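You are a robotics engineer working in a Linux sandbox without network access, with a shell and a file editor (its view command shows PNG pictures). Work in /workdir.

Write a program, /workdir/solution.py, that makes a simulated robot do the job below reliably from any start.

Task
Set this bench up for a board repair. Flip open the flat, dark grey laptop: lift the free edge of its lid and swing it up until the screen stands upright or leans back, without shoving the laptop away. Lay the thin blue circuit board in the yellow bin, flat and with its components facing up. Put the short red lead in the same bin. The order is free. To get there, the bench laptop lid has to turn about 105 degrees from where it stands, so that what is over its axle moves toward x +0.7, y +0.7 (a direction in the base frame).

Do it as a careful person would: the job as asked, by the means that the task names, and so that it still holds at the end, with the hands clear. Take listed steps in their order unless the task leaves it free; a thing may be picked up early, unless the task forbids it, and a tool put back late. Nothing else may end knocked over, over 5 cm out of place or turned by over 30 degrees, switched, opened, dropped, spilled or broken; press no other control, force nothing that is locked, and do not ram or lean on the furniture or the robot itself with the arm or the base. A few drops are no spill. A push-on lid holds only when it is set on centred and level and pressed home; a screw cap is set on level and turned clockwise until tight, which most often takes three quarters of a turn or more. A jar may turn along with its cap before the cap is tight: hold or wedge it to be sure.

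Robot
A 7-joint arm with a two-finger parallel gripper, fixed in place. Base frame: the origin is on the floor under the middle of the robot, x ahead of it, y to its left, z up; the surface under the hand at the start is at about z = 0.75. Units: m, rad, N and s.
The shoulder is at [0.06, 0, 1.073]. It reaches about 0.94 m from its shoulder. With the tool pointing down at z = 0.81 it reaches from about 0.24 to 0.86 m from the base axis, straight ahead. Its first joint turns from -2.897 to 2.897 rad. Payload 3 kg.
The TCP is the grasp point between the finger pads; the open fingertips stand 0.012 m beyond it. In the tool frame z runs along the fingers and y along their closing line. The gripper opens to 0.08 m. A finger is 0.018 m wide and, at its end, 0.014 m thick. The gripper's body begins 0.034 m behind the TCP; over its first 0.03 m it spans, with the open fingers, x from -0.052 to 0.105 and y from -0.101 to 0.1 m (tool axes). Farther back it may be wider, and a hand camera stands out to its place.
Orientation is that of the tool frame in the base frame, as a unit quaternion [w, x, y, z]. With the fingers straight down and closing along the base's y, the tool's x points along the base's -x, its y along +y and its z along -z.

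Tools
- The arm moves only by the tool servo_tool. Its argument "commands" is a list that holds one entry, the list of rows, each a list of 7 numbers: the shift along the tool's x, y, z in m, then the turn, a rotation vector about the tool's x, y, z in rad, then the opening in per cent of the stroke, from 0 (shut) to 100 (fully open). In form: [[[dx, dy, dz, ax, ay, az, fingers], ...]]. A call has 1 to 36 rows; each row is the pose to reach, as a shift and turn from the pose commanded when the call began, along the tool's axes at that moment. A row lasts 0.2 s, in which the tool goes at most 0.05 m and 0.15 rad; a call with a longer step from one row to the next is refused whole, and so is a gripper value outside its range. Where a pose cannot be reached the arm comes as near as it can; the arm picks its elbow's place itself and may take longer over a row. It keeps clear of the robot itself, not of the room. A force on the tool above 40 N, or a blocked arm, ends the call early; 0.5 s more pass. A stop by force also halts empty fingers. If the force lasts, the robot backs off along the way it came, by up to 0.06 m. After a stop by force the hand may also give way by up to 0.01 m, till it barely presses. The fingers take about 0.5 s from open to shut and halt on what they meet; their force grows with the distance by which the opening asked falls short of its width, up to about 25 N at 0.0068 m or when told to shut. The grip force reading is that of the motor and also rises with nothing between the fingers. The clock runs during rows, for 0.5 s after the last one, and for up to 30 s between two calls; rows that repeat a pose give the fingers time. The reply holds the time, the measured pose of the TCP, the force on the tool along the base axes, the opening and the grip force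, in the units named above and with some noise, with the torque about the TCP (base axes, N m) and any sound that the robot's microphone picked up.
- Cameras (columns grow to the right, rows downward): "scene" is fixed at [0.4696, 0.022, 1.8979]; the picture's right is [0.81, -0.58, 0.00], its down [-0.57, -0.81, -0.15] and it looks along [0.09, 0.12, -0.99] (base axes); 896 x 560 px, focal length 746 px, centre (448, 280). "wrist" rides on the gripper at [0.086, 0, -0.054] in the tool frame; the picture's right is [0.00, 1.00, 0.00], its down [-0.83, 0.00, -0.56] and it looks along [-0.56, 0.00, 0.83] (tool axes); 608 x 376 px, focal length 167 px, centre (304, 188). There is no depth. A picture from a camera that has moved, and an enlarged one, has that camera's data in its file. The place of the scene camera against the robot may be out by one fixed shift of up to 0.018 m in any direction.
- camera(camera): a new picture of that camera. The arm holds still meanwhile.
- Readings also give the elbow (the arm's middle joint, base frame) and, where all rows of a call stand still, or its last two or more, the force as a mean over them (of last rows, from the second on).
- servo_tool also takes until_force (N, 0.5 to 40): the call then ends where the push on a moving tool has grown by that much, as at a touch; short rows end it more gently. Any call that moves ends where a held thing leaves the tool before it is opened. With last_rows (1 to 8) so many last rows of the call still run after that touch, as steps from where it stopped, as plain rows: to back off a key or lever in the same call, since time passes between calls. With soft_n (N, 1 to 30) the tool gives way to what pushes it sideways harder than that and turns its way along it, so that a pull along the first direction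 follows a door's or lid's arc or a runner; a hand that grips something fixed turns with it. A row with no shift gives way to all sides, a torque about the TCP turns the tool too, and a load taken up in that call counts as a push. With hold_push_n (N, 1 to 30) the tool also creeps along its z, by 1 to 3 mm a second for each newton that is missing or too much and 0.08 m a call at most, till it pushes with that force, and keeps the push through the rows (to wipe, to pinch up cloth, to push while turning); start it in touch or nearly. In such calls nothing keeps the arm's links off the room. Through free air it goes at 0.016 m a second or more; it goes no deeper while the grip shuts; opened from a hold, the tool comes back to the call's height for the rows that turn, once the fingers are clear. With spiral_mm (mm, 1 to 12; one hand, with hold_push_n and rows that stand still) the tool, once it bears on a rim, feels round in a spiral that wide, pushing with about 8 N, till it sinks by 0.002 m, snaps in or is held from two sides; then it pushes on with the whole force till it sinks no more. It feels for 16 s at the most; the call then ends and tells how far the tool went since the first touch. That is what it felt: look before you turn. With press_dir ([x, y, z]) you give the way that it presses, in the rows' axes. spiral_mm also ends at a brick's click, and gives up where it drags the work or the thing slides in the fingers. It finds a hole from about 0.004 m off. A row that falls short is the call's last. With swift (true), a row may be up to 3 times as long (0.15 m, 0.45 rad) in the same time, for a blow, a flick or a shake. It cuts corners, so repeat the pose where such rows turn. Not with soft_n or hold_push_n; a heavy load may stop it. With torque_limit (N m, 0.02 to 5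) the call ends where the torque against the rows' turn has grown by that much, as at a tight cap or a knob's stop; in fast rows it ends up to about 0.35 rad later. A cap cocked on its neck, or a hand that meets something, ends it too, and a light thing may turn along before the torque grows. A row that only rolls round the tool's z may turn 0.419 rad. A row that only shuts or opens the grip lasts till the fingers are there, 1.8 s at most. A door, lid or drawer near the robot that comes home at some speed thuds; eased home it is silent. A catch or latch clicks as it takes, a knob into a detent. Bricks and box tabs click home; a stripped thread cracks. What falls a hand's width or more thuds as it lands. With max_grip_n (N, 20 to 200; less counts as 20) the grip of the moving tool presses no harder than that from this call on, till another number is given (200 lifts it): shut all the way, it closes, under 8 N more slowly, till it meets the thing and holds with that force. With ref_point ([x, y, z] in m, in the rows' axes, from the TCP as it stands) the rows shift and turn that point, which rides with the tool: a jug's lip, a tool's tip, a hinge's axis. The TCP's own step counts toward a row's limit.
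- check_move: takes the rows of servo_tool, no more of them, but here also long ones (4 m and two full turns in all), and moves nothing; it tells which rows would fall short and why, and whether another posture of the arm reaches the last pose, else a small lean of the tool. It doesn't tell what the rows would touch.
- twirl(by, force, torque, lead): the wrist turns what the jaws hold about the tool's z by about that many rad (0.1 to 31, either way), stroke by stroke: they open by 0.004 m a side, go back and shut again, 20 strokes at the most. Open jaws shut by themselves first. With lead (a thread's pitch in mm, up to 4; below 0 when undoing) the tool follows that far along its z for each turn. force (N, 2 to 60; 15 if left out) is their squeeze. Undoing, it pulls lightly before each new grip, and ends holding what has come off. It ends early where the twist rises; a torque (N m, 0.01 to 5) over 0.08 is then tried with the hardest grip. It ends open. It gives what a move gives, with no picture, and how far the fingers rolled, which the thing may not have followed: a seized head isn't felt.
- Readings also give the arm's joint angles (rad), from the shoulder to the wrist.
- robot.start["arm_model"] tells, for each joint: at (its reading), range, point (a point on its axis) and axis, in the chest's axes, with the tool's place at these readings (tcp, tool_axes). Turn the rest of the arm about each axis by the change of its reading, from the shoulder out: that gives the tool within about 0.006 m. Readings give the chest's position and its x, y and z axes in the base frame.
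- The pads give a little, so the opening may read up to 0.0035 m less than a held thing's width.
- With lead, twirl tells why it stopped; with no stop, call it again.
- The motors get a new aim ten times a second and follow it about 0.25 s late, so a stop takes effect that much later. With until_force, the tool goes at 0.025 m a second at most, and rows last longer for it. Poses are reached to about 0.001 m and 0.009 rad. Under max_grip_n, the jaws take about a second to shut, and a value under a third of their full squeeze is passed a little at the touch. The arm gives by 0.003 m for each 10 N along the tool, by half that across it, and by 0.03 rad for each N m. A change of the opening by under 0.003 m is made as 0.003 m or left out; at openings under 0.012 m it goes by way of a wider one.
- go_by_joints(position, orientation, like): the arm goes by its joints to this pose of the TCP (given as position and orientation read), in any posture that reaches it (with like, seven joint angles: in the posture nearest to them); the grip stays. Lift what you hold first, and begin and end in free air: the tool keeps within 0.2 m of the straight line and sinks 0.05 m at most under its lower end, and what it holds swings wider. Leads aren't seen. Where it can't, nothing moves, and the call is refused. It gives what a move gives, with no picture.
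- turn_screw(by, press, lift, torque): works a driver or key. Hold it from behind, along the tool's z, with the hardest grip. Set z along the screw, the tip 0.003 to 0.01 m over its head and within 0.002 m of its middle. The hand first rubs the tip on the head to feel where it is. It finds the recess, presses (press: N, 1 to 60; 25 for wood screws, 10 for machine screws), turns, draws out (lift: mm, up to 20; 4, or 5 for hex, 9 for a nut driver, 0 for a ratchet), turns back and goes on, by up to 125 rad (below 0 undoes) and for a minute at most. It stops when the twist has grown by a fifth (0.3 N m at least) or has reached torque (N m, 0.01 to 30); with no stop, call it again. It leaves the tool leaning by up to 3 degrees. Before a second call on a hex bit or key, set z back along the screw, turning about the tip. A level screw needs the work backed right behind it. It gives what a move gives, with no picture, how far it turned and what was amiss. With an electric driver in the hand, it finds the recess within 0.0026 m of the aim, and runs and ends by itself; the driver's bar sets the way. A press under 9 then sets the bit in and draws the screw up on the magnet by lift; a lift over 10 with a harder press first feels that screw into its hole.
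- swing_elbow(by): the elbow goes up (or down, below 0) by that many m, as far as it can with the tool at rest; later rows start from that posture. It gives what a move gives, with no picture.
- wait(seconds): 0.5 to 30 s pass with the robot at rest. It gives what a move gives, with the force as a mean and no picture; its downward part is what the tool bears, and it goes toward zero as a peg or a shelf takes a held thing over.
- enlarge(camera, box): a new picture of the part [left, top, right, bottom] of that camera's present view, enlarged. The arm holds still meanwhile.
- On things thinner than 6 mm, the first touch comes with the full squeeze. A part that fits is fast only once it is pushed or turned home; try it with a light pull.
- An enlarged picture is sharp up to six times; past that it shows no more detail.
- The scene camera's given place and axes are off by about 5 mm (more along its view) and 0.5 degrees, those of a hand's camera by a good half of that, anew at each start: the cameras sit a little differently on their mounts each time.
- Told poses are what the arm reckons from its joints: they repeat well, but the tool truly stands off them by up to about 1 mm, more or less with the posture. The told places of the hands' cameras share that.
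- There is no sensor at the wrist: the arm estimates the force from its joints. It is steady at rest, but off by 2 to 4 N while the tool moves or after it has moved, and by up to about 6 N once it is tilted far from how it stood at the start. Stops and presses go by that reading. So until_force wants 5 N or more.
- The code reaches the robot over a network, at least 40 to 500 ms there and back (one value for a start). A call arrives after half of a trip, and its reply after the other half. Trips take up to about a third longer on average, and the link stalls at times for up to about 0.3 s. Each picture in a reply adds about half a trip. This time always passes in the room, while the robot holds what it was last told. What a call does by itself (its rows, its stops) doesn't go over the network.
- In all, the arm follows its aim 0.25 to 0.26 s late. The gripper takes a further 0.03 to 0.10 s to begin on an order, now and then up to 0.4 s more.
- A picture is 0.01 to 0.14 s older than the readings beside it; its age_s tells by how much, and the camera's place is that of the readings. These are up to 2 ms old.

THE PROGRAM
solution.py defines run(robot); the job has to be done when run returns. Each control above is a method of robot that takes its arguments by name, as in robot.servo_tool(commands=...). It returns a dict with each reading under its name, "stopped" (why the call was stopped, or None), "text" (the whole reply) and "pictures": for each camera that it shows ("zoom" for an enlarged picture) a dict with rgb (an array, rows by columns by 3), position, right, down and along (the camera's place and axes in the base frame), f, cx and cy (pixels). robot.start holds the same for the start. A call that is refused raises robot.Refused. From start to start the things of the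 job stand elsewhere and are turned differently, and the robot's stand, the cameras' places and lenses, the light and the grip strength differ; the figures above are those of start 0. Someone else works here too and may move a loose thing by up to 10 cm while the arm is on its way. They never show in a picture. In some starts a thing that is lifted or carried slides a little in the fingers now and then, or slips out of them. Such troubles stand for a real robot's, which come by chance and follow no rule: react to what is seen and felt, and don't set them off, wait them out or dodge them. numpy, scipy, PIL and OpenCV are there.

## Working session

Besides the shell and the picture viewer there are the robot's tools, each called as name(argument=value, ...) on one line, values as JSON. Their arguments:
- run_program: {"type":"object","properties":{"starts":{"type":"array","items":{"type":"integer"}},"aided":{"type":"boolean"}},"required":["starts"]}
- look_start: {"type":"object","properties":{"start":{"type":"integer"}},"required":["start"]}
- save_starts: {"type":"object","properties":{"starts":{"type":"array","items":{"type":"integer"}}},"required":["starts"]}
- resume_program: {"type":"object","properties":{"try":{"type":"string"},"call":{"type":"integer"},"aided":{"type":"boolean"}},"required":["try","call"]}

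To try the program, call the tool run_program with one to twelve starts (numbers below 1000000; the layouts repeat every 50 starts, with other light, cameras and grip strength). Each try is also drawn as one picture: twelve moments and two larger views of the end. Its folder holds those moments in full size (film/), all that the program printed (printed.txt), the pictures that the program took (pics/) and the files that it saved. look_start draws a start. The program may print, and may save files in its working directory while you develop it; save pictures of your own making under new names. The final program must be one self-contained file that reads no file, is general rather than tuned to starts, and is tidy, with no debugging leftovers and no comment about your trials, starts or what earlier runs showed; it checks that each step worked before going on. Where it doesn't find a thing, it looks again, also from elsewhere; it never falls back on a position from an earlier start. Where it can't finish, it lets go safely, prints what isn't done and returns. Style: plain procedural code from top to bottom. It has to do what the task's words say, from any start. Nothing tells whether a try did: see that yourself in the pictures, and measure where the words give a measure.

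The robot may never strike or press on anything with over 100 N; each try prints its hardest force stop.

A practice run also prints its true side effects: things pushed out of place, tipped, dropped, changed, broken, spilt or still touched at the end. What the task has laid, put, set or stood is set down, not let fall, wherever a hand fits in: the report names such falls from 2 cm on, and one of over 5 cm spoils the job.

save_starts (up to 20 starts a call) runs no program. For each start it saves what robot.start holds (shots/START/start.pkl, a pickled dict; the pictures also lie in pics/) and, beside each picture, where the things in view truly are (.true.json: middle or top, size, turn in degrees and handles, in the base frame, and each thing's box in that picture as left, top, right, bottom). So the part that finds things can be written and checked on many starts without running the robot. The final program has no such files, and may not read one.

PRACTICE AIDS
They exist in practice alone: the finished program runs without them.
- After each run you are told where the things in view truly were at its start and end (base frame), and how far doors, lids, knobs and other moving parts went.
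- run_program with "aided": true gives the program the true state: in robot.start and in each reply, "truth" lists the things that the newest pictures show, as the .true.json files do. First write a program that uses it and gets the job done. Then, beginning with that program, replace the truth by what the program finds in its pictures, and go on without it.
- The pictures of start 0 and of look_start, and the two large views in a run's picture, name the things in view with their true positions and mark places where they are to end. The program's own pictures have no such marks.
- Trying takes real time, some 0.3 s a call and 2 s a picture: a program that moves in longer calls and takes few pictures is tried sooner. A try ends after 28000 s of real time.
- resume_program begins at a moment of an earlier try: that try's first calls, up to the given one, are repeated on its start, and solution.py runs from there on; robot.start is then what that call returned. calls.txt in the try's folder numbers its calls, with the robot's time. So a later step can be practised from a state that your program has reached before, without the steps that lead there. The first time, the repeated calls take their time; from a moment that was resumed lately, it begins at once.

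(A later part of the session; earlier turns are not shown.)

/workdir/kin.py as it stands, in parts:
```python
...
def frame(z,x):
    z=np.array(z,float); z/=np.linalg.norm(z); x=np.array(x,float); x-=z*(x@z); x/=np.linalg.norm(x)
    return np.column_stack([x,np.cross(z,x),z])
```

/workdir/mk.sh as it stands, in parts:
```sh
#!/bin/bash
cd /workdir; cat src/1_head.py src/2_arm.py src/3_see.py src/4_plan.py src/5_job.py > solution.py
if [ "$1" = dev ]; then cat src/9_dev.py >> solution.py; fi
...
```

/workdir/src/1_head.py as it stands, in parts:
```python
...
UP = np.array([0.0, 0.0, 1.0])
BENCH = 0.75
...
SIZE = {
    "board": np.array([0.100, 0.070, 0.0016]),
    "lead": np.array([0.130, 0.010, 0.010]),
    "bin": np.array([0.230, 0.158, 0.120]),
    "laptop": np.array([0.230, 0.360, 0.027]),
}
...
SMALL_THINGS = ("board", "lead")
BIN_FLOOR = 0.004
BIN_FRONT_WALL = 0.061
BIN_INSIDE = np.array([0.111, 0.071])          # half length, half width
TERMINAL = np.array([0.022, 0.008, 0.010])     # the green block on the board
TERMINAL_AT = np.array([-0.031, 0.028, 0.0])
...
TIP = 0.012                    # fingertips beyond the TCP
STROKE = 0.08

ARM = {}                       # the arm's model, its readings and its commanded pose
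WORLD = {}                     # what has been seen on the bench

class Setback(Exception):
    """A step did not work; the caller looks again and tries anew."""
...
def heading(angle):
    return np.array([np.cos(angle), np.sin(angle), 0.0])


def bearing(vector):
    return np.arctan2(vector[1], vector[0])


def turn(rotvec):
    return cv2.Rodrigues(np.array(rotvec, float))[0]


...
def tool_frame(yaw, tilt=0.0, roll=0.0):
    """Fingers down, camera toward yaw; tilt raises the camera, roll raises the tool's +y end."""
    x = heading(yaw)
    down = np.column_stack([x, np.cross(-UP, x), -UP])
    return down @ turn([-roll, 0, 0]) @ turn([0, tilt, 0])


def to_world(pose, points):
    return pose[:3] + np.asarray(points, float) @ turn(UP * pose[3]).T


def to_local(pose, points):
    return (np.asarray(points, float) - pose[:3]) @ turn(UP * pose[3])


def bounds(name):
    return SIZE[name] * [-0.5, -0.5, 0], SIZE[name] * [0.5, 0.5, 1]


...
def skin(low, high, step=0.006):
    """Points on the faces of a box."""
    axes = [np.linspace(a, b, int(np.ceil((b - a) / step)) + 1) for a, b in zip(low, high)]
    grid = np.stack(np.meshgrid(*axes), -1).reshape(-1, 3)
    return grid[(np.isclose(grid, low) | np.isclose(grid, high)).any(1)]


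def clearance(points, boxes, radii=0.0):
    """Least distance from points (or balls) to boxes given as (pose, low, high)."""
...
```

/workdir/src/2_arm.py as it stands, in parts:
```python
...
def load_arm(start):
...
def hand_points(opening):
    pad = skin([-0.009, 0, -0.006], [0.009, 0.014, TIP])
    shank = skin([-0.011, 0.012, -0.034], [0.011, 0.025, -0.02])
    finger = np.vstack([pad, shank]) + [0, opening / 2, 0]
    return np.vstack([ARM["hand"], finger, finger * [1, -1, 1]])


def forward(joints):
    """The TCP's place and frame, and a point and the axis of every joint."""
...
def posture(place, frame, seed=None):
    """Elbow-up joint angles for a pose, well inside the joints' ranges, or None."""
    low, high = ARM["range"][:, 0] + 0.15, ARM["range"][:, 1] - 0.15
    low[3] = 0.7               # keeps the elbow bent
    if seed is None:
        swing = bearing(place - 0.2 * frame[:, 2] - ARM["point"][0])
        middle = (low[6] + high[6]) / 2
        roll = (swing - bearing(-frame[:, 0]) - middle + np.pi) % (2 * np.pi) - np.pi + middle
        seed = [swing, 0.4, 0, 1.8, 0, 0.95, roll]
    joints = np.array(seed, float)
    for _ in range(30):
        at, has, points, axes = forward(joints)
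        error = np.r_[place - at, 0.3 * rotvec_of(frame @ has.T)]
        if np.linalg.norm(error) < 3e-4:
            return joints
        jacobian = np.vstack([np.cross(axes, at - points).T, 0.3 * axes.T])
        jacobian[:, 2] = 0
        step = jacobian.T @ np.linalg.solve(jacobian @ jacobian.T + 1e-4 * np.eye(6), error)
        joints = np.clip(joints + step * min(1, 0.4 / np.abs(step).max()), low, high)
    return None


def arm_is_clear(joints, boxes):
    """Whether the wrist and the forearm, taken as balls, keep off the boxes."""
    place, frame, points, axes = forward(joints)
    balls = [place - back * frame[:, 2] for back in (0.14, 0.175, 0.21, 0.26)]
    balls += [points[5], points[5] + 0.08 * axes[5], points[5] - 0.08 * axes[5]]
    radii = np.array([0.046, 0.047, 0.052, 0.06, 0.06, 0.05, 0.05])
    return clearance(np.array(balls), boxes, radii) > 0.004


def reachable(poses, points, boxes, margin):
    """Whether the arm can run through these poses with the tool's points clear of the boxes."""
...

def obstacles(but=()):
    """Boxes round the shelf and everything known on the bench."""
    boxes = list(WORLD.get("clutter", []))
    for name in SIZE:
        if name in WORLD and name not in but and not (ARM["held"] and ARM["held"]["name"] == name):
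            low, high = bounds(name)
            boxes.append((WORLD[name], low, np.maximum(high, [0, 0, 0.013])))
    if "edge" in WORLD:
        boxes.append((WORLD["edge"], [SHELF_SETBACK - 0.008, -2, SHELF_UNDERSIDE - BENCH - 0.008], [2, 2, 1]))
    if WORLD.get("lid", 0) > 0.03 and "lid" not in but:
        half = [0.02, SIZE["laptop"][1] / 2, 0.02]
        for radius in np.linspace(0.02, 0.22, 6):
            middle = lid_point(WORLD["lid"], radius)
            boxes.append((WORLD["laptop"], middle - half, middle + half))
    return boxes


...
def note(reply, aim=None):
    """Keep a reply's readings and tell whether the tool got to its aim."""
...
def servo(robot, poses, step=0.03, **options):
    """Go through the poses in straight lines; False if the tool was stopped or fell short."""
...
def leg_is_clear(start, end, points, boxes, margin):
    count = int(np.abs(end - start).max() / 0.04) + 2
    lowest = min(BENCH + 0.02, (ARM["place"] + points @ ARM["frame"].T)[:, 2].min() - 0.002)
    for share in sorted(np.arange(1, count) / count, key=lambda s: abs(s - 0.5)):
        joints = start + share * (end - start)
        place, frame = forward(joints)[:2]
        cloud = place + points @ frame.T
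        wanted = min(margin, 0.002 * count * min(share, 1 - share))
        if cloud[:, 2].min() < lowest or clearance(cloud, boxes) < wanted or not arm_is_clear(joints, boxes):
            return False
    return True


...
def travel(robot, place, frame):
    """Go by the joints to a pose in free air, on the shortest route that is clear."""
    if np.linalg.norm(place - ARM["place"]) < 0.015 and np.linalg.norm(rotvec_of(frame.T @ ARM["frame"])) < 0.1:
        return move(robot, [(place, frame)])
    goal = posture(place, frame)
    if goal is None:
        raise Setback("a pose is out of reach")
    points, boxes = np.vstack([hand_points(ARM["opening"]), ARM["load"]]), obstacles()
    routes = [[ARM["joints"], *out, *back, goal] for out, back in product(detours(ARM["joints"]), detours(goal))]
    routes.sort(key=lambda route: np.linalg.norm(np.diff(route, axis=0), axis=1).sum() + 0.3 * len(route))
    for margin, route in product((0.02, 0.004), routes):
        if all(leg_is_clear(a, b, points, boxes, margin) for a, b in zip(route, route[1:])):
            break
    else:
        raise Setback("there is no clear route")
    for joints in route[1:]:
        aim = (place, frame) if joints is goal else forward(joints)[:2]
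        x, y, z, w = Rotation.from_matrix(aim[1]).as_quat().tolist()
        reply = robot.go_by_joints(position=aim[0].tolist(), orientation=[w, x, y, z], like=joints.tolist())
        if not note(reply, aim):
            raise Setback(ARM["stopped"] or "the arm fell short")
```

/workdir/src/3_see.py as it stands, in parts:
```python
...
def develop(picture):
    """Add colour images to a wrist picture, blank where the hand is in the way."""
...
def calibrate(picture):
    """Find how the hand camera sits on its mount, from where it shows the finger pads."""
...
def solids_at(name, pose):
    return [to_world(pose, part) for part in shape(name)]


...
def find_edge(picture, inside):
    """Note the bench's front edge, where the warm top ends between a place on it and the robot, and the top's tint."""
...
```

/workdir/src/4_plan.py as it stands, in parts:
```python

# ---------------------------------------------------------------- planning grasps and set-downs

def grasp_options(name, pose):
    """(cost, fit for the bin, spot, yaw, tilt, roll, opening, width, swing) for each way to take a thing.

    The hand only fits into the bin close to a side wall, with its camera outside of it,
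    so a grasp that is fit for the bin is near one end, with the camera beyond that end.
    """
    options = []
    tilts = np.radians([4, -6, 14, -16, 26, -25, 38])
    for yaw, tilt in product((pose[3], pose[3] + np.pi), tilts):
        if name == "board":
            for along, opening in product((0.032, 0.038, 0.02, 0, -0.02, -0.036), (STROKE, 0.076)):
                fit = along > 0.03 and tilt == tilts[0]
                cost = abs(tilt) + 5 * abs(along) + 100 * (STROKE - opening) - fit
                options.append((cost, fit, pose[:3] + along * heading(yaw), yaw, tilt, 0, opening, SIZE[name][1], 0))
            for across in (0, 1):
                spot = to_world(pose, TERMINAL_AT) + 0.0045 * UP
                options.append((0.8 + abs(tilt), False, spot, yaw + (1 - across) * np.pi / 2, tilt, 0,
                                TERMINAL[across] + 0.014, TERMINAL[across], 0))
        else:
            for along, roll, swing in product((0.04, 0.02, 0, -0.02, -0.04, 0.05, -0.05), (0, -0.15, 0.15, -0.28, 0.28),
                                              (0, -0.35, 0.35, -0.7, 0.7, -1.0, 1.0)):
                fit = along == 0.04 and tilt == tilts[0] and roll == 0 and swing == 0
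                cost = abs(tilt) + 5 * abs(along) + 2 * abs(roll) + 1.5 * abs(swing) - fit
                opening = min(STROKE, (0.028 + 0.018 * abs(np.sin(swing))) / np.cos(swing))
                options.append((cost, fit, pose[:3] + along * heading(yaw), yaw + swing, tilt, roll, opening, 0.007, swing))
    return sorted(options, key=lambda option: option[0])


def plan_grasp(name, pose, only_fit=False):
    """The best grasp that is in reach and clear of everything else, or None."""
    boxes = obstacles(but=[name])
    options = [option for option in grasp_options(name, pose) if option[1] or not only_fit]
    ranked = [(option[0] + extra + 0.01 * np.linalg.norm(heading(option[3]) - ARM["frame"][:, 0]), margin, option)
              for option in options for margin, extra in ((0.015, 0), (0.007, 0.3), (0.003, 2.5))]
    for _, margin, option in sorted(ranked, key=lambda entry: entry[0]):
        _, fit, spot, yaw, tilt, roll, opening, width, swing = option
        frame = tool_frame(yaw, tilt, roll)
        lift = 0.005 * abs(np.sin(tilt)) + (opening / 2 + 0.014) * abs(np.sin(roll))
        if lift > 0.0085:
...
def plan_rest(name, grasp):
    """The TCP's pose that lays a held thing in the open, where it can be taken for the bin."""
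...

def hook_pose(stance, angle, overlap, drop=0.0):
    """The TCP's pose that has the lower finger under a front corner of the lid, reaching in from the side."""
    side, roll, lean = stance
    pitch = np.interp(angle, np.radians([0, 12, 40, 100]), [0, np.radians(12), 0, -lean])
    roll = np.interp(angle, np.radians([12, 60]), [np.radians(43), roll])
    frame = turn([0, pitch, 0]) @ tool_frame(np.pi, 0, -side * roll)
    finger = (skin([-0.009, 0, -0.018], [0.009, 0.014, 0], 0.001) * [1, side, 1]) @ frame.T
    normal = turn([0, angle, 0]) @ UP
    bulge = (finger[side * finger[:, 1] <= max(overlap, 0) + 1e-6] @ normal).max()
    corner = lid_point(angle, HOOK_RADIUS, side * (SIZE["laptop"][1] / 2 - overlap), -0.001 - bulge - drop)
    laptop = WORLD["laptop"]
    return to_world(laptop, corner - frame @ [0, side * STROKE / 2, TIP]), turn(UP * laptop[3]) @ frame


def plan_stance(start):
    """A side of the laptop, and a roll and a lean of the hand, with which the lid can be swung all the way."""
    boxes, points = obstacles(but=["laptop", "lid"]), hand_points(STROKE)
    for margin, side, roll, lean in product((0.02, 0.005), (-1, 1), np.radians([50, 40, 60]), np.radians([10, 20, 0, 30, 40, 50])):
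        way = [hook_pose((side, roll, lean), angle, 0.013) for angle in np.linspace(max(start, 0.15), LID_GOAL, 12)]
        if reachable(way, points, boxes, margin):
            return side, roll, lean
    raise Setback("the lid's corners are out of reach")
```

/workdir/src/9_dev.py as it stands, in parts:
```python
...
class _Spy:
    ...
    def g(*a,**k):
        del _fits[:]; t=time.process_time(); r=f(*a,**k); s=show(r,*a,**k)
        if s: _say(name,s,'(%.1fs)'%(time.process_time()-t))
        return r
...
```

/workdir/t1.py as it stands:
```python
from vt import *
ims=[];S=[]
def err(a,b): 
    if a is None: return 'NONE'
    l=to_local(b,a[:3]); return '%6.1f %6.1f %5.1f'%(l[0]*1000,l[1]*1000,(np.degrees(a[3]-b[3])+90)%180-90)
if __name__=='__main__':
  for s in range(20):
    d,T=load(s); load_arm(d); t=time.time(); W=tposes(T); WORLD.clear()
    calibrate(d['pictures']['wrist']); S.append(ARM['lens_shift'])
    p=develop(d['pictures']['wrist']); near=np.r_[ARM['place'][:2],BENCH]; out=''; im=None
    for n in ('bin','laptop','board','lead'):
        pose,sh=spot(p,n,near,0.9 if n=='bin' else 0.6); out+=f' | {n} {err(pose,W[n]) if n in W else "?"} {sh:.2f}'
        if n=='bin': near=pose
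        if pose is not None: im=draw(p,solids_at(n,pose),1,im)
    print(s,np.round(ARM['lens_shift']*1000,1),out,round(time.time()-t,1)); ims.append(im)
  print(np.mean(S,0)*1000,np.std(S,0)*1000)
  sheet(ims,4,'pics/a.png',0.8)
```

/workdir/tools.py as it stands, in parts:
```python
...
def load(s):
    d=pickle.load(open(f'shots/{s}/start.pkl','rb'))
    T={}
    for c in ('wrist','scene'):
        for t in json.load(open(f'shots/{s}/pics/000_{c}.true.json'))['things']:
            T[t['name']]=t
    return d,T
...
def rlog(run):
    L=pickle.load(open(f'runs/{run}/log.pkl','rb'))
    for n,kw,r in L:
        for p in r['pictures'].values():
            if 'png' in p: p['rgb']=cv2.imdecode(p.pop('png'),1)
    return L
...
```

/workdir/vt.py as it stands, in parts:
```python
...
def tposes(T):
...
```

View /workdir/pics/a.png

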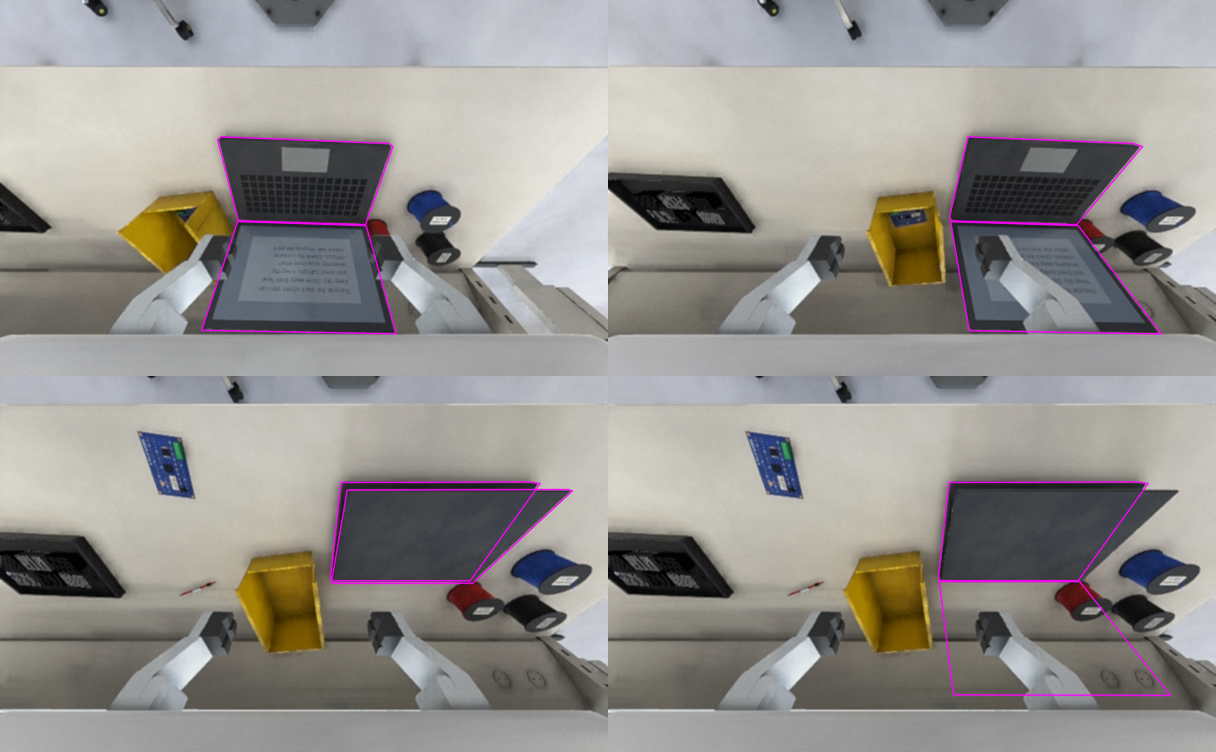

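```bash
cd /workdir && cat > t9.py <<'EOF'
from vt import *
L=rlog('009_start2'); load_arm(L[0][2]); WORLD.clear()
T=tposes(L[2][2]['truth']); WORLD.update(T); WORLD['board']=np.array([0.486,-0.457,.75,-0.12])
WORLD['edge']=np.array([0.3962,-0.249,0.75,-0.0037])
WORLD['clutter']=[(WORLD['edge'],np.r_[l,0],np.r_[h,0.045]) for l,h in [(([ 0.228, -0.788]), ([ 0.42 , -0.472])), (([0.264, 0.58 ]), ([0.356, 0.716])), (([0.392, 0.46 ]), ([0.496, 0.832]))]]
note(L[184][2]); g=plan_grasp('lead',WORLD['lead']); print(g['place'],g['frame'][:,2])
note(L[194][2]); ARM.update(held=g,load=g['load'])
p,f,rest=plan_rest('lead',g); q=posture(p+0.07*UP,f); print(p,rest,q,ARM['joints'])
for s in np.linspace(0,1,9): print(forward(ARM['joints']+s*(q-ARM['joints']))[0])
EOF
python3 t9.py; cat t6.py | head -50
```

```text
[ 0.7481 -0.5175  0.7625] [ 0.2416 -0.5663 -0.788 ]
[ 0.6604 -0.4902  0.7625] [ 0.6653 -0.4896  0.75    0.1325] [-0.7285  0.8842  0.      1.4563  1.0198  0.5795  1.4621] [-0.634  1.157  0.003  1.025 -0.745  0.478 -2.026]
[ 0.7477 -0.5178  0.8327]
[ 0.7338 -0.5183  0.8294]
[ 0.7204 -0.5169  0.8265]
[ 0.7078 -0.5139  0.8243]
[ 0.6963 -0.5096  0.8231]
[ 0.6858 -0.5046  0.8232]
[ 0.6764 -0.4993  0.8248]
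[ 0.668  -0.4943  0.8279]
[ 0.6603 -0.4902  0.8325]
from t1 import *
ims=[]
for run,idx in (('009_start1',(69,88,90,63)),('009_start0',(14,16,203))):
  for i,k,raw,W in replay(run):
    if i==0: calibrate(raw); p=develop(raw); find_edge(p,W['bin'])
    if i in idx:
        p=develop(raw); im=p['rgb'].copy(); m=np.isnan(p['dark']).astype(np.uint8); im[(m-cv2.erode(m,None))>0]=(0,255,0)
        if i==203:
            pose=W['laptop']; base = corners(bounds("laptop")[0], bounds("laptop")[1] - 0.009 * UP)
            for a in np.arange(0,24,1.5):
                st=outline_steps(p,'dark',[to_world(pose,base),lid_solid(pose,np.radians(a))],5); print(a,len(st),(np.clip(st,0,.3)-.17).sum().round(2),np.tanh(st).mean().round(2))
            ims.append(im); continue
        c=np.nan_to_num(p['red' if run[-1]=='1' else 'blue'],nan=0.3); c=np.dstack([c*255]*3).astype(np.uint8)
        ims.append(cv2.resize(np.hstack([im[190:340,240:370],c[190:340,240:370]]),None,fx=3,fy=3,interpolation=0))
sheet(ims,2,'pics/a.png')
```

```bash
cd /workdir && python3 - <<'EOF'
import re
a=open('src/2_arm.py').read()
old=a[a.index('def arm_is_clear'):a.index('def obstacles')]
new='''def wrist_is_clear(place, frame, boxes):
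    balls = place - np.outer([0.14, 0.175, 0.21, 0.26], frame[:, 2])
    return clearance(balls, boxes, np.array([0.046, 0.047, 0.052, 0.054])) > 0.004


def forearm_is_clear(joints, boxes):
    _, _, points, axes = forward(joints)
    balls = points[5] + np.outer([-0.08, 0, 0.08], axes[5])
    return clearance(balls, boxes, np.array([0.05, 0.06, 0.05])) > 0.004


def arm_fits(poses, boxes, joints=None):
    """Whether the arm can run through these poses and keep off the boxes."""
    if not all(wrist_is_clear(*pose, boxes) for pose in poses):
        return False
    for pose in poses:
        joints = posture(*pose, joints)
        if joints is None or not forearm_is_clear(joints, boxes):
            return False
    return True


def room(poses, points, boxes):
    """The least distance from the boxes that points on the tool keep in these poses."""
    return min(clearance(place + points @ frame.T, boxes) for place, frame in poses)


'''
a=a.replace(old,new)
a=a.replace('''        if cloud[:, 2].min() < lowest or clearance(cloud, boxes) < wanted or not arm_is_clear(joints, boxes):
            return False
''','''        if not (cloud[:, 2].min() > lowest and wrist_is_clear(place, frame, boxes)
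                and forearm_is_clear(joints, boxes) and clearance(cloud, boxes) > wanted):
            return False
''')
a=a.replace('''        reply = robot.go_by_joints(position=aim[0].tolist(), orientation=[w, x, y, z], like=joints.tolist())
        if not note(reply, aim):
            raise Setback(ARM["stopped"] or "the arm fell short")
''','''        try:
            reply = robot.go_by_joints(position=aim[0].tolist(), orientation=[w, x, y, z], like=joints.tolist())
            arrived = note(reply, aim)
        except robot.Refused:
            arrived = servo(robot, [forward(q)[:2] for q in np.linspace(ARM["joints"], joints, 12)[1:-1]] + [aim])
        if not arrived:
            raise Setback(ARM["stopped"] or "the arm fell short")
''')
a=a.replace('''    joints = np.array(seed, float)
    for _ in range(30):''','''    joints, last = np.array(seed, float), np.inf
    for _ in range(30):''')
a=a.replace('''        if np.linalg.norm(error) < 3e-4:
            return joints
''','''        miss = np.linalg.norm(error)
        if miss < 3e-4:
            return joints
        if miss > 0.97 * last:
            break
        last = miss
''')
open('src/2_arm.py','w').write(a)
EOF
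cat > mkworlds.py <<'EOF'
from vt import *
Ws={}
for s in range(20):
    d,T=load(s); load_arm(d); WORLD.clear(); W=tposes(T)
    raw=d['pictures']['wrist']; calibrate(raw); find_edge(develop(raw),W['bin'])
    W['edge']=WORLD['edge']; W['clutter']=[(W['laptop'],np.array([0,-1.075,0]),np.array([0.19,-0.76,0.045]))]
    Ws[s]=W; print(s,list(W),to_local(W['laptop'],W['edge'][:3]),[to_local(W['edge'],W[n][:3])[:2] for n in ('board','lead') if n in W],to_local(W['edge'],ARM['point'][0]))
pickle.dump(Ws,open('worlds.pkl','wb'))
EOF
python3 mkworlds.py
```

```text
0 ['laptop', 'lid', 'board', 'bin', 'lead', 'edge', 'clutter'] [-0.1725 -0.2903  0.    ] [array([ 0.0725, -0.0023]), array([ 0.3062, -0.3911])] [-0.3054  0.2391  0.3229]
1 ['laptop', 'lid', 'board', 'bin', 'lead', 'edge', 'clutter'] [-0.1677 -0.2912  0.    ] [array([ 0.1538, -0.2574]), array([ 0.0957, -0.4729])] [-0.3087  0.2668  0.3231]
2 ['laptop', 'lid', 'board', 'bin', 'lead', 'edge', 'clutter'] [-0.228  -0.2887  0.    ] [array([ 0.0544, -0.1261]), array([ 0.3549, -0.2721])] [-0.3368  0.2476  0.323 ]
3 ['laptop', 'lid', 'board', 'bin', 'lead', 'edge', 'clutter'] [-0.2085 -0.2903  0.    ] [array([ 0.074 , -0.1304]), array([ 0.4326, -0.2156])] [-0.3576  0.2073  0.3229]
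4 ['laptop', 'lid', 'board', 'bin', 'lead', 'edge', 'clutter'] [-0.172  -0.2883  0.    ] [array([ 0.0841, -0.0103]), array([ 0.2211, -0.2036])] [-0.4495  0.28    0.3229]
5 ['laptop', 'lid', 'board', 'bin', 'lead', 'edge', 'clutter'] [-0.1757 -0.2883  0.    ] [array([ 0.0726, -0.0769]), array([ 0.2255, -0.2522])] [-0.3528  0.1885  0.323 ]
6 ['laptop', 'lid', 'board', 'bin', 'lead', 'edge', 'clutter'] [-0.1725 -0.289   0.    ] [array([0.1241, 0.0522]), array([ 0.3088, -0.2213])] [-0.3554  0.2979  0.3232]
7 ['laptop', 'lid', 'board', 'bin', 'lead', 'edge', 'clutter'] [-0.1237 -0.2922  0.    ] [array([ 0.0528, -0.1742]), array([ 0.1174, -0.314 ])] [-0.346   0.1626  0.3228]
8 ['laptop', 'lid', 'board', 'bin', 'lead', 'edge', 'clutter'] [-0.176  -0.2871  0.    ] [array([ 0.1863, -0.2603]), array([ 0.0391, -0.2456])] [-0.3377  0.4072  0.3231]
9 ['laptop', 'lid', 'board', 'bin', 'lead', 'edge', 'clutter'] [-0.1717 -0.2899  0.    ] [array([ 0.0442, -0.0488]), array([ 0.1722, -0.0509])] [-0.3058  0.1145  0.323 ]
10 ['laptop', 'lid', 'board', 'bin', 'lead', 'edge', 'clutter'] [-0.1397 -0.289   0.    ] [array([ 0.0882, -0.1067]), array([ 0.117 , -0.2792])] [-0.3583  0.2058  0.3231]
11 ['laptop', 'lid', 'board', 'bin', 'lead', 'edge', 'clutter'] [-0.1757 -0.2883  0.    ] [array([0.0523, 0.0277]), array([ 0.2492, -0.1899])] [-0.3534  0.4421  0.323 ]
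12 ['laptop', 'lid', 'board', 'bin', 'lead', 'edge', 'clutter'] [-0.1717 -0.2893  0.    ] [array([ 0.2673, -0.2023]), array([ 0.1839, -0.2152])] [-0.306   0.2054  0.3229]
13 ['laptop', 'lid', 'board', 'bin', 'lead', 'edge', 'clutter'] [-0.1717 -0.288   0.    ] [array([ 0.0476, -0.0971]), array([ 0.0886, -0.2291])] [-0.4062  0.1238  0.323 ]
14 ['laptop', 'lid', 'board', 'bin', 'lead', 'edge', 'clutter'] [-0.1644 -0.2921  0.    ] [array([ 0.1208, -0.0663]), array([ 0.0586, -0.37  ])] [-0.3623  0.2592  0.3229]
15 ['laptop', 'lid', 'board', 'bin', 'lead', 'edge', 'clutter'] [-0.1804 -0.2912  0.    ] [array([ 0.0592, -0.0132]), array([ 0.3043, -0.1674])] [-0.3452  0.3605  0.3231]
16 ['laptop', 'lid', 'board', 'bin', 'lead', 'edge', 'clutter'] [-0.1717 -0.2889  0.    ] [array([ 0.0628, -0.0736]), array([ 0.2561, -0.1671])] [-0.4065  0.3055  0.3229]
17 ['laptop', 'lid', 'board', 'bin', 'lead', 'edge', 'clutter'] [-0.1757 -0.2933  0.    ] [array([ 0.0699, -0.0971]), array([ 0.131 , -0.2094])] [-0.4003  0.1227  0.323 ]
18 ['laptop', 'lid', 'board', 'bin', 'lead', 'edge', 'clutter'] [-0.1244 -0.2929  0.    ] [array([0.0863, 0.0355]), array([ 0.0685, -0.414 ])] [-0.3455  0.2631  0.323 ]
19 ['laptop', 'lid', 'board', 'bin', 'lead', 'edge', 'clutter'] [-0.176 -0.293  0.   ] [array([ 0.1314, -0.0702]), array([ 0.2146, -0.3819])] [-0.3825  0.1863  0.3229]
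```

```bash
cd /workdir && python3 - <<'EOF'
a=open('src/4_plan.py').read()
tail=a[a.index('def hook_pose'):]
tail=tail.replace('''        if reachable(way, points, boxes, margin):''','''        if arm_fits(way, boxes) and room(way, points, boxes) > margin:''')
head='''

# ---------------------------------------------------------------- planning grasps and set-downs

def grasp_options(name, pose):
    """(cost, fit for the bin, spot, yaw, tilt, opening, width, swing) for each way to take a thing.

    The hand only fits into the bin close to a side wall, with its camera outside of it,
    so a grasp that is fit for the bin is near one end, with the camera beyond that end.
    A lead that is taken askew swings into line with the pads as they shut.
    """
    options = []
    tilts = np.radians([4, -6, 14, -16, 26, -25, 38, 48])
    for yaw, tilt in product((pose[3], pose[3] + np.pi), tilts):
        if name == "board":
            for along, opening in product((0.032, 0.038, 0.02, 0, -0.02, -0.036), (STROKE, 0.076)):
                fit = along > 0.03 and tilt == tilts[0]
                cost = abs(tilt) + 5 * abs(along) + 100 * (STROKE - opening) - fit
                options.append((cost, fit, pose[:3] + along * heading(yaw), yaw, tilt, opening, SIZE[name][1], 0))
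            for width, across in ((TERMINAL[0], np.pi / 2), (TERMINAL[1], 0)):
                spot = to_world(pose, TERMINAL_AT) + 0.0045 * UP
                options.append((0.8 + abs(tilt), False, spot, yaw + across, tilt, width + 0.014, width, 0))
        else:
            for along, swing in product((0.04, 0.02, 0, -0.02, -0.04, 0.05, -0.05), np.arange(-3, 4) * 0.36):
                fit = along == 0.04 and tilt == tilts[0] and swing == 0
                cost = abs(tilt) + 5 * abs(along) + 1.5 * abs(swing) - fit
                opening = min(STROKE, (0.024 + 0.018 * abs(np.sin(swing))) / np.cos(swing))
                options.append((cost, fit, pose[:3] + along * heading(yaw), yaw + swing, tilt, opening, 0.007, swing))
    return options


def plan_grasp(name, pose, only_fit=False):
    """The best grasp that is in reach and clear of everything else, or None."""
    boxes, least, best = obstacles(but=[name]), np.inf, None
    ranked = [(option[0] + 0.4 * WORLD["missed"].count((name, number)) - 0.01 * heading(option[3]) @ ARM["frame"][:, 0],
               number, option) for number, option in enumerate(grasp_options(name, pose)) if option[1] or not only_fit]
    for cost, number, (_, fit, spot, yaw, tilt, opening, width, swing) in sorted(ranked):
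        if cost > least:
            break
        frame = tool_frame(yaw, tilt)
        place = spot - 0.008 * frame[:, 2]
        place[2] = spot[2] + 0.009 * abs(np.sin(tilt)) + TIP * np.cos(tilt)
        way = [(place + rise * UP, frame) for rise in (0, 0.03, HOVER)]
        after = np.r_[spot + turn(UP * swing) @ (pose[:3] - spot), pose[3] + swing]
        load = to_world(after, skin(*bounds(name)))
        if ((place + ARM["hand"] @ frame.T)[:, 2].min() < BENCH + 0.008
                or swing and clearance(load, boxes) < 0.004 or not arm_fits(way, boxes)):
            continue
        margin = room(way, hand_points(opening), boxes)
        cost += np.interp(margin, [0.003, 0.007, 0.015], [2.5, 0.3, 0], left=np.inf)
        if cost < least:
            least, best = cost, dict(
                name=name, number=number, place=place, frame=frame, opening=opening, width=width, fit=fit,
                pose=after, load=(load - place) @ frame, on_bench=spot[2] == pose[2],
                parts=[(part - place) @ frame for part in solids_at(name, after)])
    return best


def plan_rest(grasp):
    """The TCP's pose that lays a held thing in the open, where it can be taken for the bin."""
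    edge, pose, boxes = WORLD["edge"], grasp["pose"], obstacles()
    middle = to_local(edge, WORLD["bin"][:3])[1]
    spots = to_world(edge, list(product(np.arange(0.09, 0.3, 0.03), middle + np.arange(-0.45, 0.45, 0.03), [0])))
    spots = [spot for spot in spots if clearance(spot, boxes) > 0.085]
    spots.sort(key=lambda spot: np.linalg.norm(spot - pose[:3]) - 3 * min(clearance(spot, boxes), 0.13)
               + 2 * max(np.linalg.norm((spot - ARM["point"][0])[:2]), 0.68))
    points = np.vstack([hand_points(grasp["opening"]), grasp["load"]])
    for seed, spot, swing in product((ARM["joints"], None), spots, (0, -0.6, 0.6, -1.3, 1.3)):
        place = spot + turn(UP * swing) @ (grasp["place"] - pose[:3])
        frame = turn(UP * swing) @ grasp["frame"]
        way, rest = [(place + HOVER * UP, frame), (place, frame)], np.r_[spot, pose[3] + swing]
        if (arm_fits(way, boxes, seed) and room(way, points, boxes) > 0.012
                and plan_grasp(grasp["name"], rest, only_fit=True)):
            return place, frame, rest
    raise Setback("there is no free place on the bench")


def bin_walls(slack):
    pose, (low, high) = WORLD["bin"], bounds("bin")
    low, high, (length, width) = low - [slack, slack, 0], high + [slack, slack, 0], BIN_INSIDE - slack
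    return [(pose, low, [high[0], -width, high[2]]), (pose, [low[0], width, 0], high),
            (pose, low, [-length, high[1], BIN_FRONT_WALL]), (pose, [length, low[1], 0], high)]


def plan_set_down(name, opening):
    """Poses that lead over the bin's low front wall and down to the lowest release that fits, or None."""
    pose, load = WORLD["bin"], ARM["load"]
    boxes = bin_walls(0.003) + obstacles(but=["bin", *SMALL_THINGS])
    points = np.vstack([hand_points(opening), load])
    depths = (-0.008, 0.004, -0.018, -0.028, -0.036) if name == "board" else (-0.069, -0.057, -0.04)
    options = []
    for side, tilt, lean, yaw in product((-1, 1), np.radians([12, 14, 16, 18, 20, 24]),
                                         np.radians([0, 3, 6, 10, 15, 20]), (0, -0.12, 0.12)):
        frame = tool_frame(pose[3] + side * np.pi / 2 + yaw, tilt, side * lean)
        hang = load @ frame.T
        for depth in depths:
            floor = to_world(pose, [depth, 0, BIN_FLOOR]) - np.r_[hang.mean(0)[:2], hang[:, 2].min()]
            if not arm_fits([(floor + 0.01 * UP, frame)], boxes):
                continue
            for across, rise in product((0, 0.005, 0.01), np.arange(0.002, 0.03, 0.003)):
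                place = floor + side * across * heading(pose[3] + np.pi / 2) + rise * UP
                fall = rise + hang[:, 2].mean() - hang[:, 2].min()
                if 0.03 < place[2] - BENCH < HIGHEST_RELEASE:
                    cost = fall + 0.1 * abs(depth - depths[0]) + 0.02 * (lean + abs(yaw)) + 0.001 * side
                    options.append((cost, place, frame, BENCH + BIN_FRONT_WALL + 0.018 - hang[:, 2].min()))
    for _, place, frame, over in sorted(options, key=lambda option: option[0]):
        above = np.r_[place[:2], over]
        before = above - (to_local(pose, place)[0] + 0.19) * heading(pose[3]) + 0.02 * UP
        way = [(p, frame) for p in (*np.linspace(place, above, 4), (above + before) / 2, before)]
        if room(way[:1], points, boxes[:4]) > 0.003 and room(way, points, boxes) > 0.003 and arm_fits(way, boxes):
            return (before, frame), (above, frame), (place, frame)
    return None


'''
open('src/4_plan.py','w').write(head+tail)
h=open('src/1_head.py').read()
h=h.replace('''STROKE = 0.08
''','''STROKE = 0.08
HOVER = 0.07                   # height from which the hand comes down on a thing
HIGHEST_RELEASE = 0.058        # of the TCP over the bench
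''')
open('src/1_head.py','w').write(h)
EOF
cat > t10.py <<'EOF'
from vt import *
import sys
Ws=pickle.load(open('worlds.pkl','rb'))
rng=np.random.default_rng(int(sys.argv[1]) if len(sys.argv)>1 else 0)
def desc(g):
    o=grasp_options(g['name'],WORLD[g['name']])[g['number']]
    return 'fit' if g['fit'] else 'tilt %.0f swing %.1f w %.3f'%(np.degrees(o[4]),o[7],o[6])
for s,W in Ws.items():
    d,T=load(s); load_arm(d); WORLD.clear(); WORLD.update(W,missed=[]); out=[]
    for n in SMALL_THINGS:
        t=time.time(); ARM.update(held=None); g=plan_grasp(n,WORLD[n])
        if g is None: out.append(n+' NOGRASP %.1fs'%(time.time()-t)); continue
        o=f"{n}: {desc(g)} {time.time()-t:.1f}s"
        if not g['fit']:
            ARM.update(held=g,load=g['load'],joints=posture(g['place']+HOVER*UP,g['frame'])); t=time.time()
            p,f,rest=plan_rest(g); o+=' rest %s dq %.1f %.1fs'%(to_local(W['edge'],rest[:3])[:2].round(2),np.abs(posture(p,f)-ARM['joints']).max(),time.time()-t); WORLD[n]=rest; ARM['held']=None; g=plan_grasp(n,rest)
            if not g['fit']: o+=' UNFIT'
        ARM.update(held=g,load=g['load']); t=time.time(); way=plan_set_down(n,min(STROKE,g['width']+0.009))
        if way is None: o+=' NOSET'
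        else:
            p,f=way[2]; c=p+f@g['load'].mean(0); o+=' set %s z %s'%(to_local(W['bin'],c).round(3),(f[:,2]@turn(UP*W['bin'][3]))[:2].round(2)); WORLD[n]=np.r_[c[:2],BENCH+BIN_FLOOR,bearing(f[:,0])]
        out.append(o+' %.1fs'%(time.time()-t))
    ARM['held']=None
    try: st=plan_stance(0); st=(st[0],*np.degrees(st[1:]).round().tolist())
    except Setback: st=None
    print(s,' | '.join(out),st)
EOF
python3 t10.py
```

```text
0 board: fit 0.0s set [-0.008 -0.     0.018] z [ 0.   -0.24] 1.6s | lead: tilt -25 swing -0.7 w 0.007 0.5s rest [ 0.18 -0.24] dq 1.6 0.0s set [-0.069 -0.     0.022] z [ 0.   -0.24] 1.0s (-1, 50.0, 10.0)
1 board: fit 0.0s set [-0.008  0.     0.018] z [ 0.   -0.24] 1.5s | lead: tilt -16 swing 0.4 w 0.007 0.4s rest [ 0.09 -0.3 ] dq 0.8 0.0s set [-0.069 -0.     0.022] z [ 0.   -0.24] 1.0s (-1, 50.0, 10.0)
2 board: fit 0.0s set [-0.036 -0.     0.018] z [ 0.   -0.24] 1.1s | lead: tilt 38 swing 0.7 w 0.007 0.4s rest [ 0.18 -0.18] dq 1.1 0.0s set [-0.069  0.     0.022] z [0.   0.24] 0.9s (-1, 50.0, 30.0)
3 board: fit 0.0s set [-0.018 -0.     0.018] z [ 0.   -0.24] 1.4s | lead: tilt -25 swing 0.4 w 0.007 0.2s rest [ 0.18 -0.21] dq 1.0 0.0s set [-0.069 -0.     0.022] z [ 0.   -0.24] 0.9s (-1, 50.0, 30.0)
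4 board: fit 0.0s set [-0.028 -0.005  0.019] z [ 0.   -0.31] 1.3s | lead: tilt 14 swing 0.0 w 0.007 0.0s rest [ 0.09 -0.12] dq 0.9 0.0s set [-0.069  0.     0.022] z [ 0.   -0.24] 0.9s (-1, 50.0, 20.0)
5 board: fit 0.0s set [-0.008 -0.     0.018] z [ 0.   -0.24] 1.5s | lead: fit 0.0s set [-0.069 -0.     0.022] z [ 0.   -0.24] 1.0s (-1, 50.0, 10.0)
6 board: fit 0.4s set [-0.008 -0.     0.018] z [ 0.   -0.24] 1.8s | lead: tilt 14 swing 0.4 w 0.007 0.4s rest [ 0.12 -0.18] dq 1.1 0.0s set [-0.069 -0.     0.022] z [ 0.   -0.24] 1.0s (-1, 50.0, 10.0)
7 board: fit 0.0s set [-0.008 -0.     0.018] z [ 0.   -0.24] 1.6s | lead: fit 0.0s set [-0.069  0.     0.022] z [ 0.   -0.24] 1.1s (-1, 50.0, 10.0)
8 board: tilt -25 swing 0.0 w 0.022 0.3s rest [ 0.09 -0.06] dq 1.0 0.0s set [-0.008 -0.     0.018] z [ 0.   -0.24] 1.6s | lead: fit 0.0s set [-0.069  0.     0.022] z [ 0.   -0.24] 0.9s (-1, 50.0, 10.0)
9 board: fit 0.0s set [-0.008 -0.     0.018] z [ 0.   -0.24] 1.5s | lead: tilt -16 swing 0.0 w 0.007 0.2s rest [ 0.09 -0.06] dq 0.3 0.0s set [-0.069 -0.     0.022] z [ 0.   -0.24] 1.0s (-1, 50.0, 10.0)
10 board: fit 0.0s set [-0.008 -0.     0.018] z [ 0.   -0.24] 1.6s | lead: fit 0.0s set [-0.069 -0.     0.022] z [ 0.   -0.24] 0.9s (-1, 50.0, 10.0)
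11 board: fit 0.0s set [-0.018 -0.     0.018] z [ 0.   -0.24] 1.4s | lead: tilt -25 swing 0.7 w 0.007 0.8s rest [ 0.09 -0.06] dq 0.8 0.0s set [-0.069 -0.     0.022] z [ 0.   -0.24] 1.0s (-1, 50.0, 20.0)
12 board: fit 0.0s set [-0.008  0.     0.018] z [ 0.   -0.24] 1.6s | lead: fit 0.0s set [-0.069 -0.     0.022] z [ 0.   -0.24] 1.0s (-1, 50.0, 10.0)
13 board: fit 0.0s set [-0.008 -0.     0.018] z [ 0.   -0.24] 1.5s | lead: fit 0.0s set [-0.069  0.     0.022] z [ 0.   -0.24] 0.9s (-1, 50.0, 10.0)
14 board: fit 0.0s set [-0.018  0.     0.017] z [ 0.   -0.28] 1.5s | lead: fit 0.0s set [-0.069 -0.     0.022] z [ 0.   -0.24] 0.9s (-1, 50.0, 10.0)
15 board: fit 0.0s set [-0.008  0.     0.018] z [ 0.   -0.24] 1.5s | lead: tilt 38 swing 1.1 w 0.007 0.8s rest [ 0.12 -0.15] dq 0.5 0.0s set [-0.069 -0.     0.022] z [ 0.   -0.24] 0.9s (-1, 50.0, 10.0)
16 board: fit 0.0s set [-0.008 -0.     0.018] z [ 0.   -0.24] 1.6s | lead: tilt 14 swing -0.4 w 0.007 0.2s rest [ 0.09 -0.15] dq 0.9 0.0s set [-0.069 -0.     0.022] z [ 0.   -0.24] 0.9s (-1, 50.0, 10.0)
17 board: fit 0.0s set [-0.008  0.     0.018] z [ 0.   -0.24] 1.5s | lead: fit 0.0s set [-0.069 -0.     0.022] z [ 0.   -0.24] 0.9s (-1, 50.0, 10.0)
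18 board: fit 0.0s set [-0.008 -0.     0.018] z [ 0.   -0.24] 1.7s | lead: fit 0.0s set [-0.069 -0.     0.022] z [ 0.   -0.24] 1.0s (-1, 50.0, 10.0)
19 board: fit 0.0s set [-0.008  0.     0.018] z [ 0.   -0.24] 1.6s | lead: tilt 4 swing 0.0 w 0.007 0.0s rest [ 0.12 -0.27] dq 0.9 0.0s set [-0.069  0.     0.022] z [ 0.   -0.24] 1.0s (-1, 50.0, 10.0)
```

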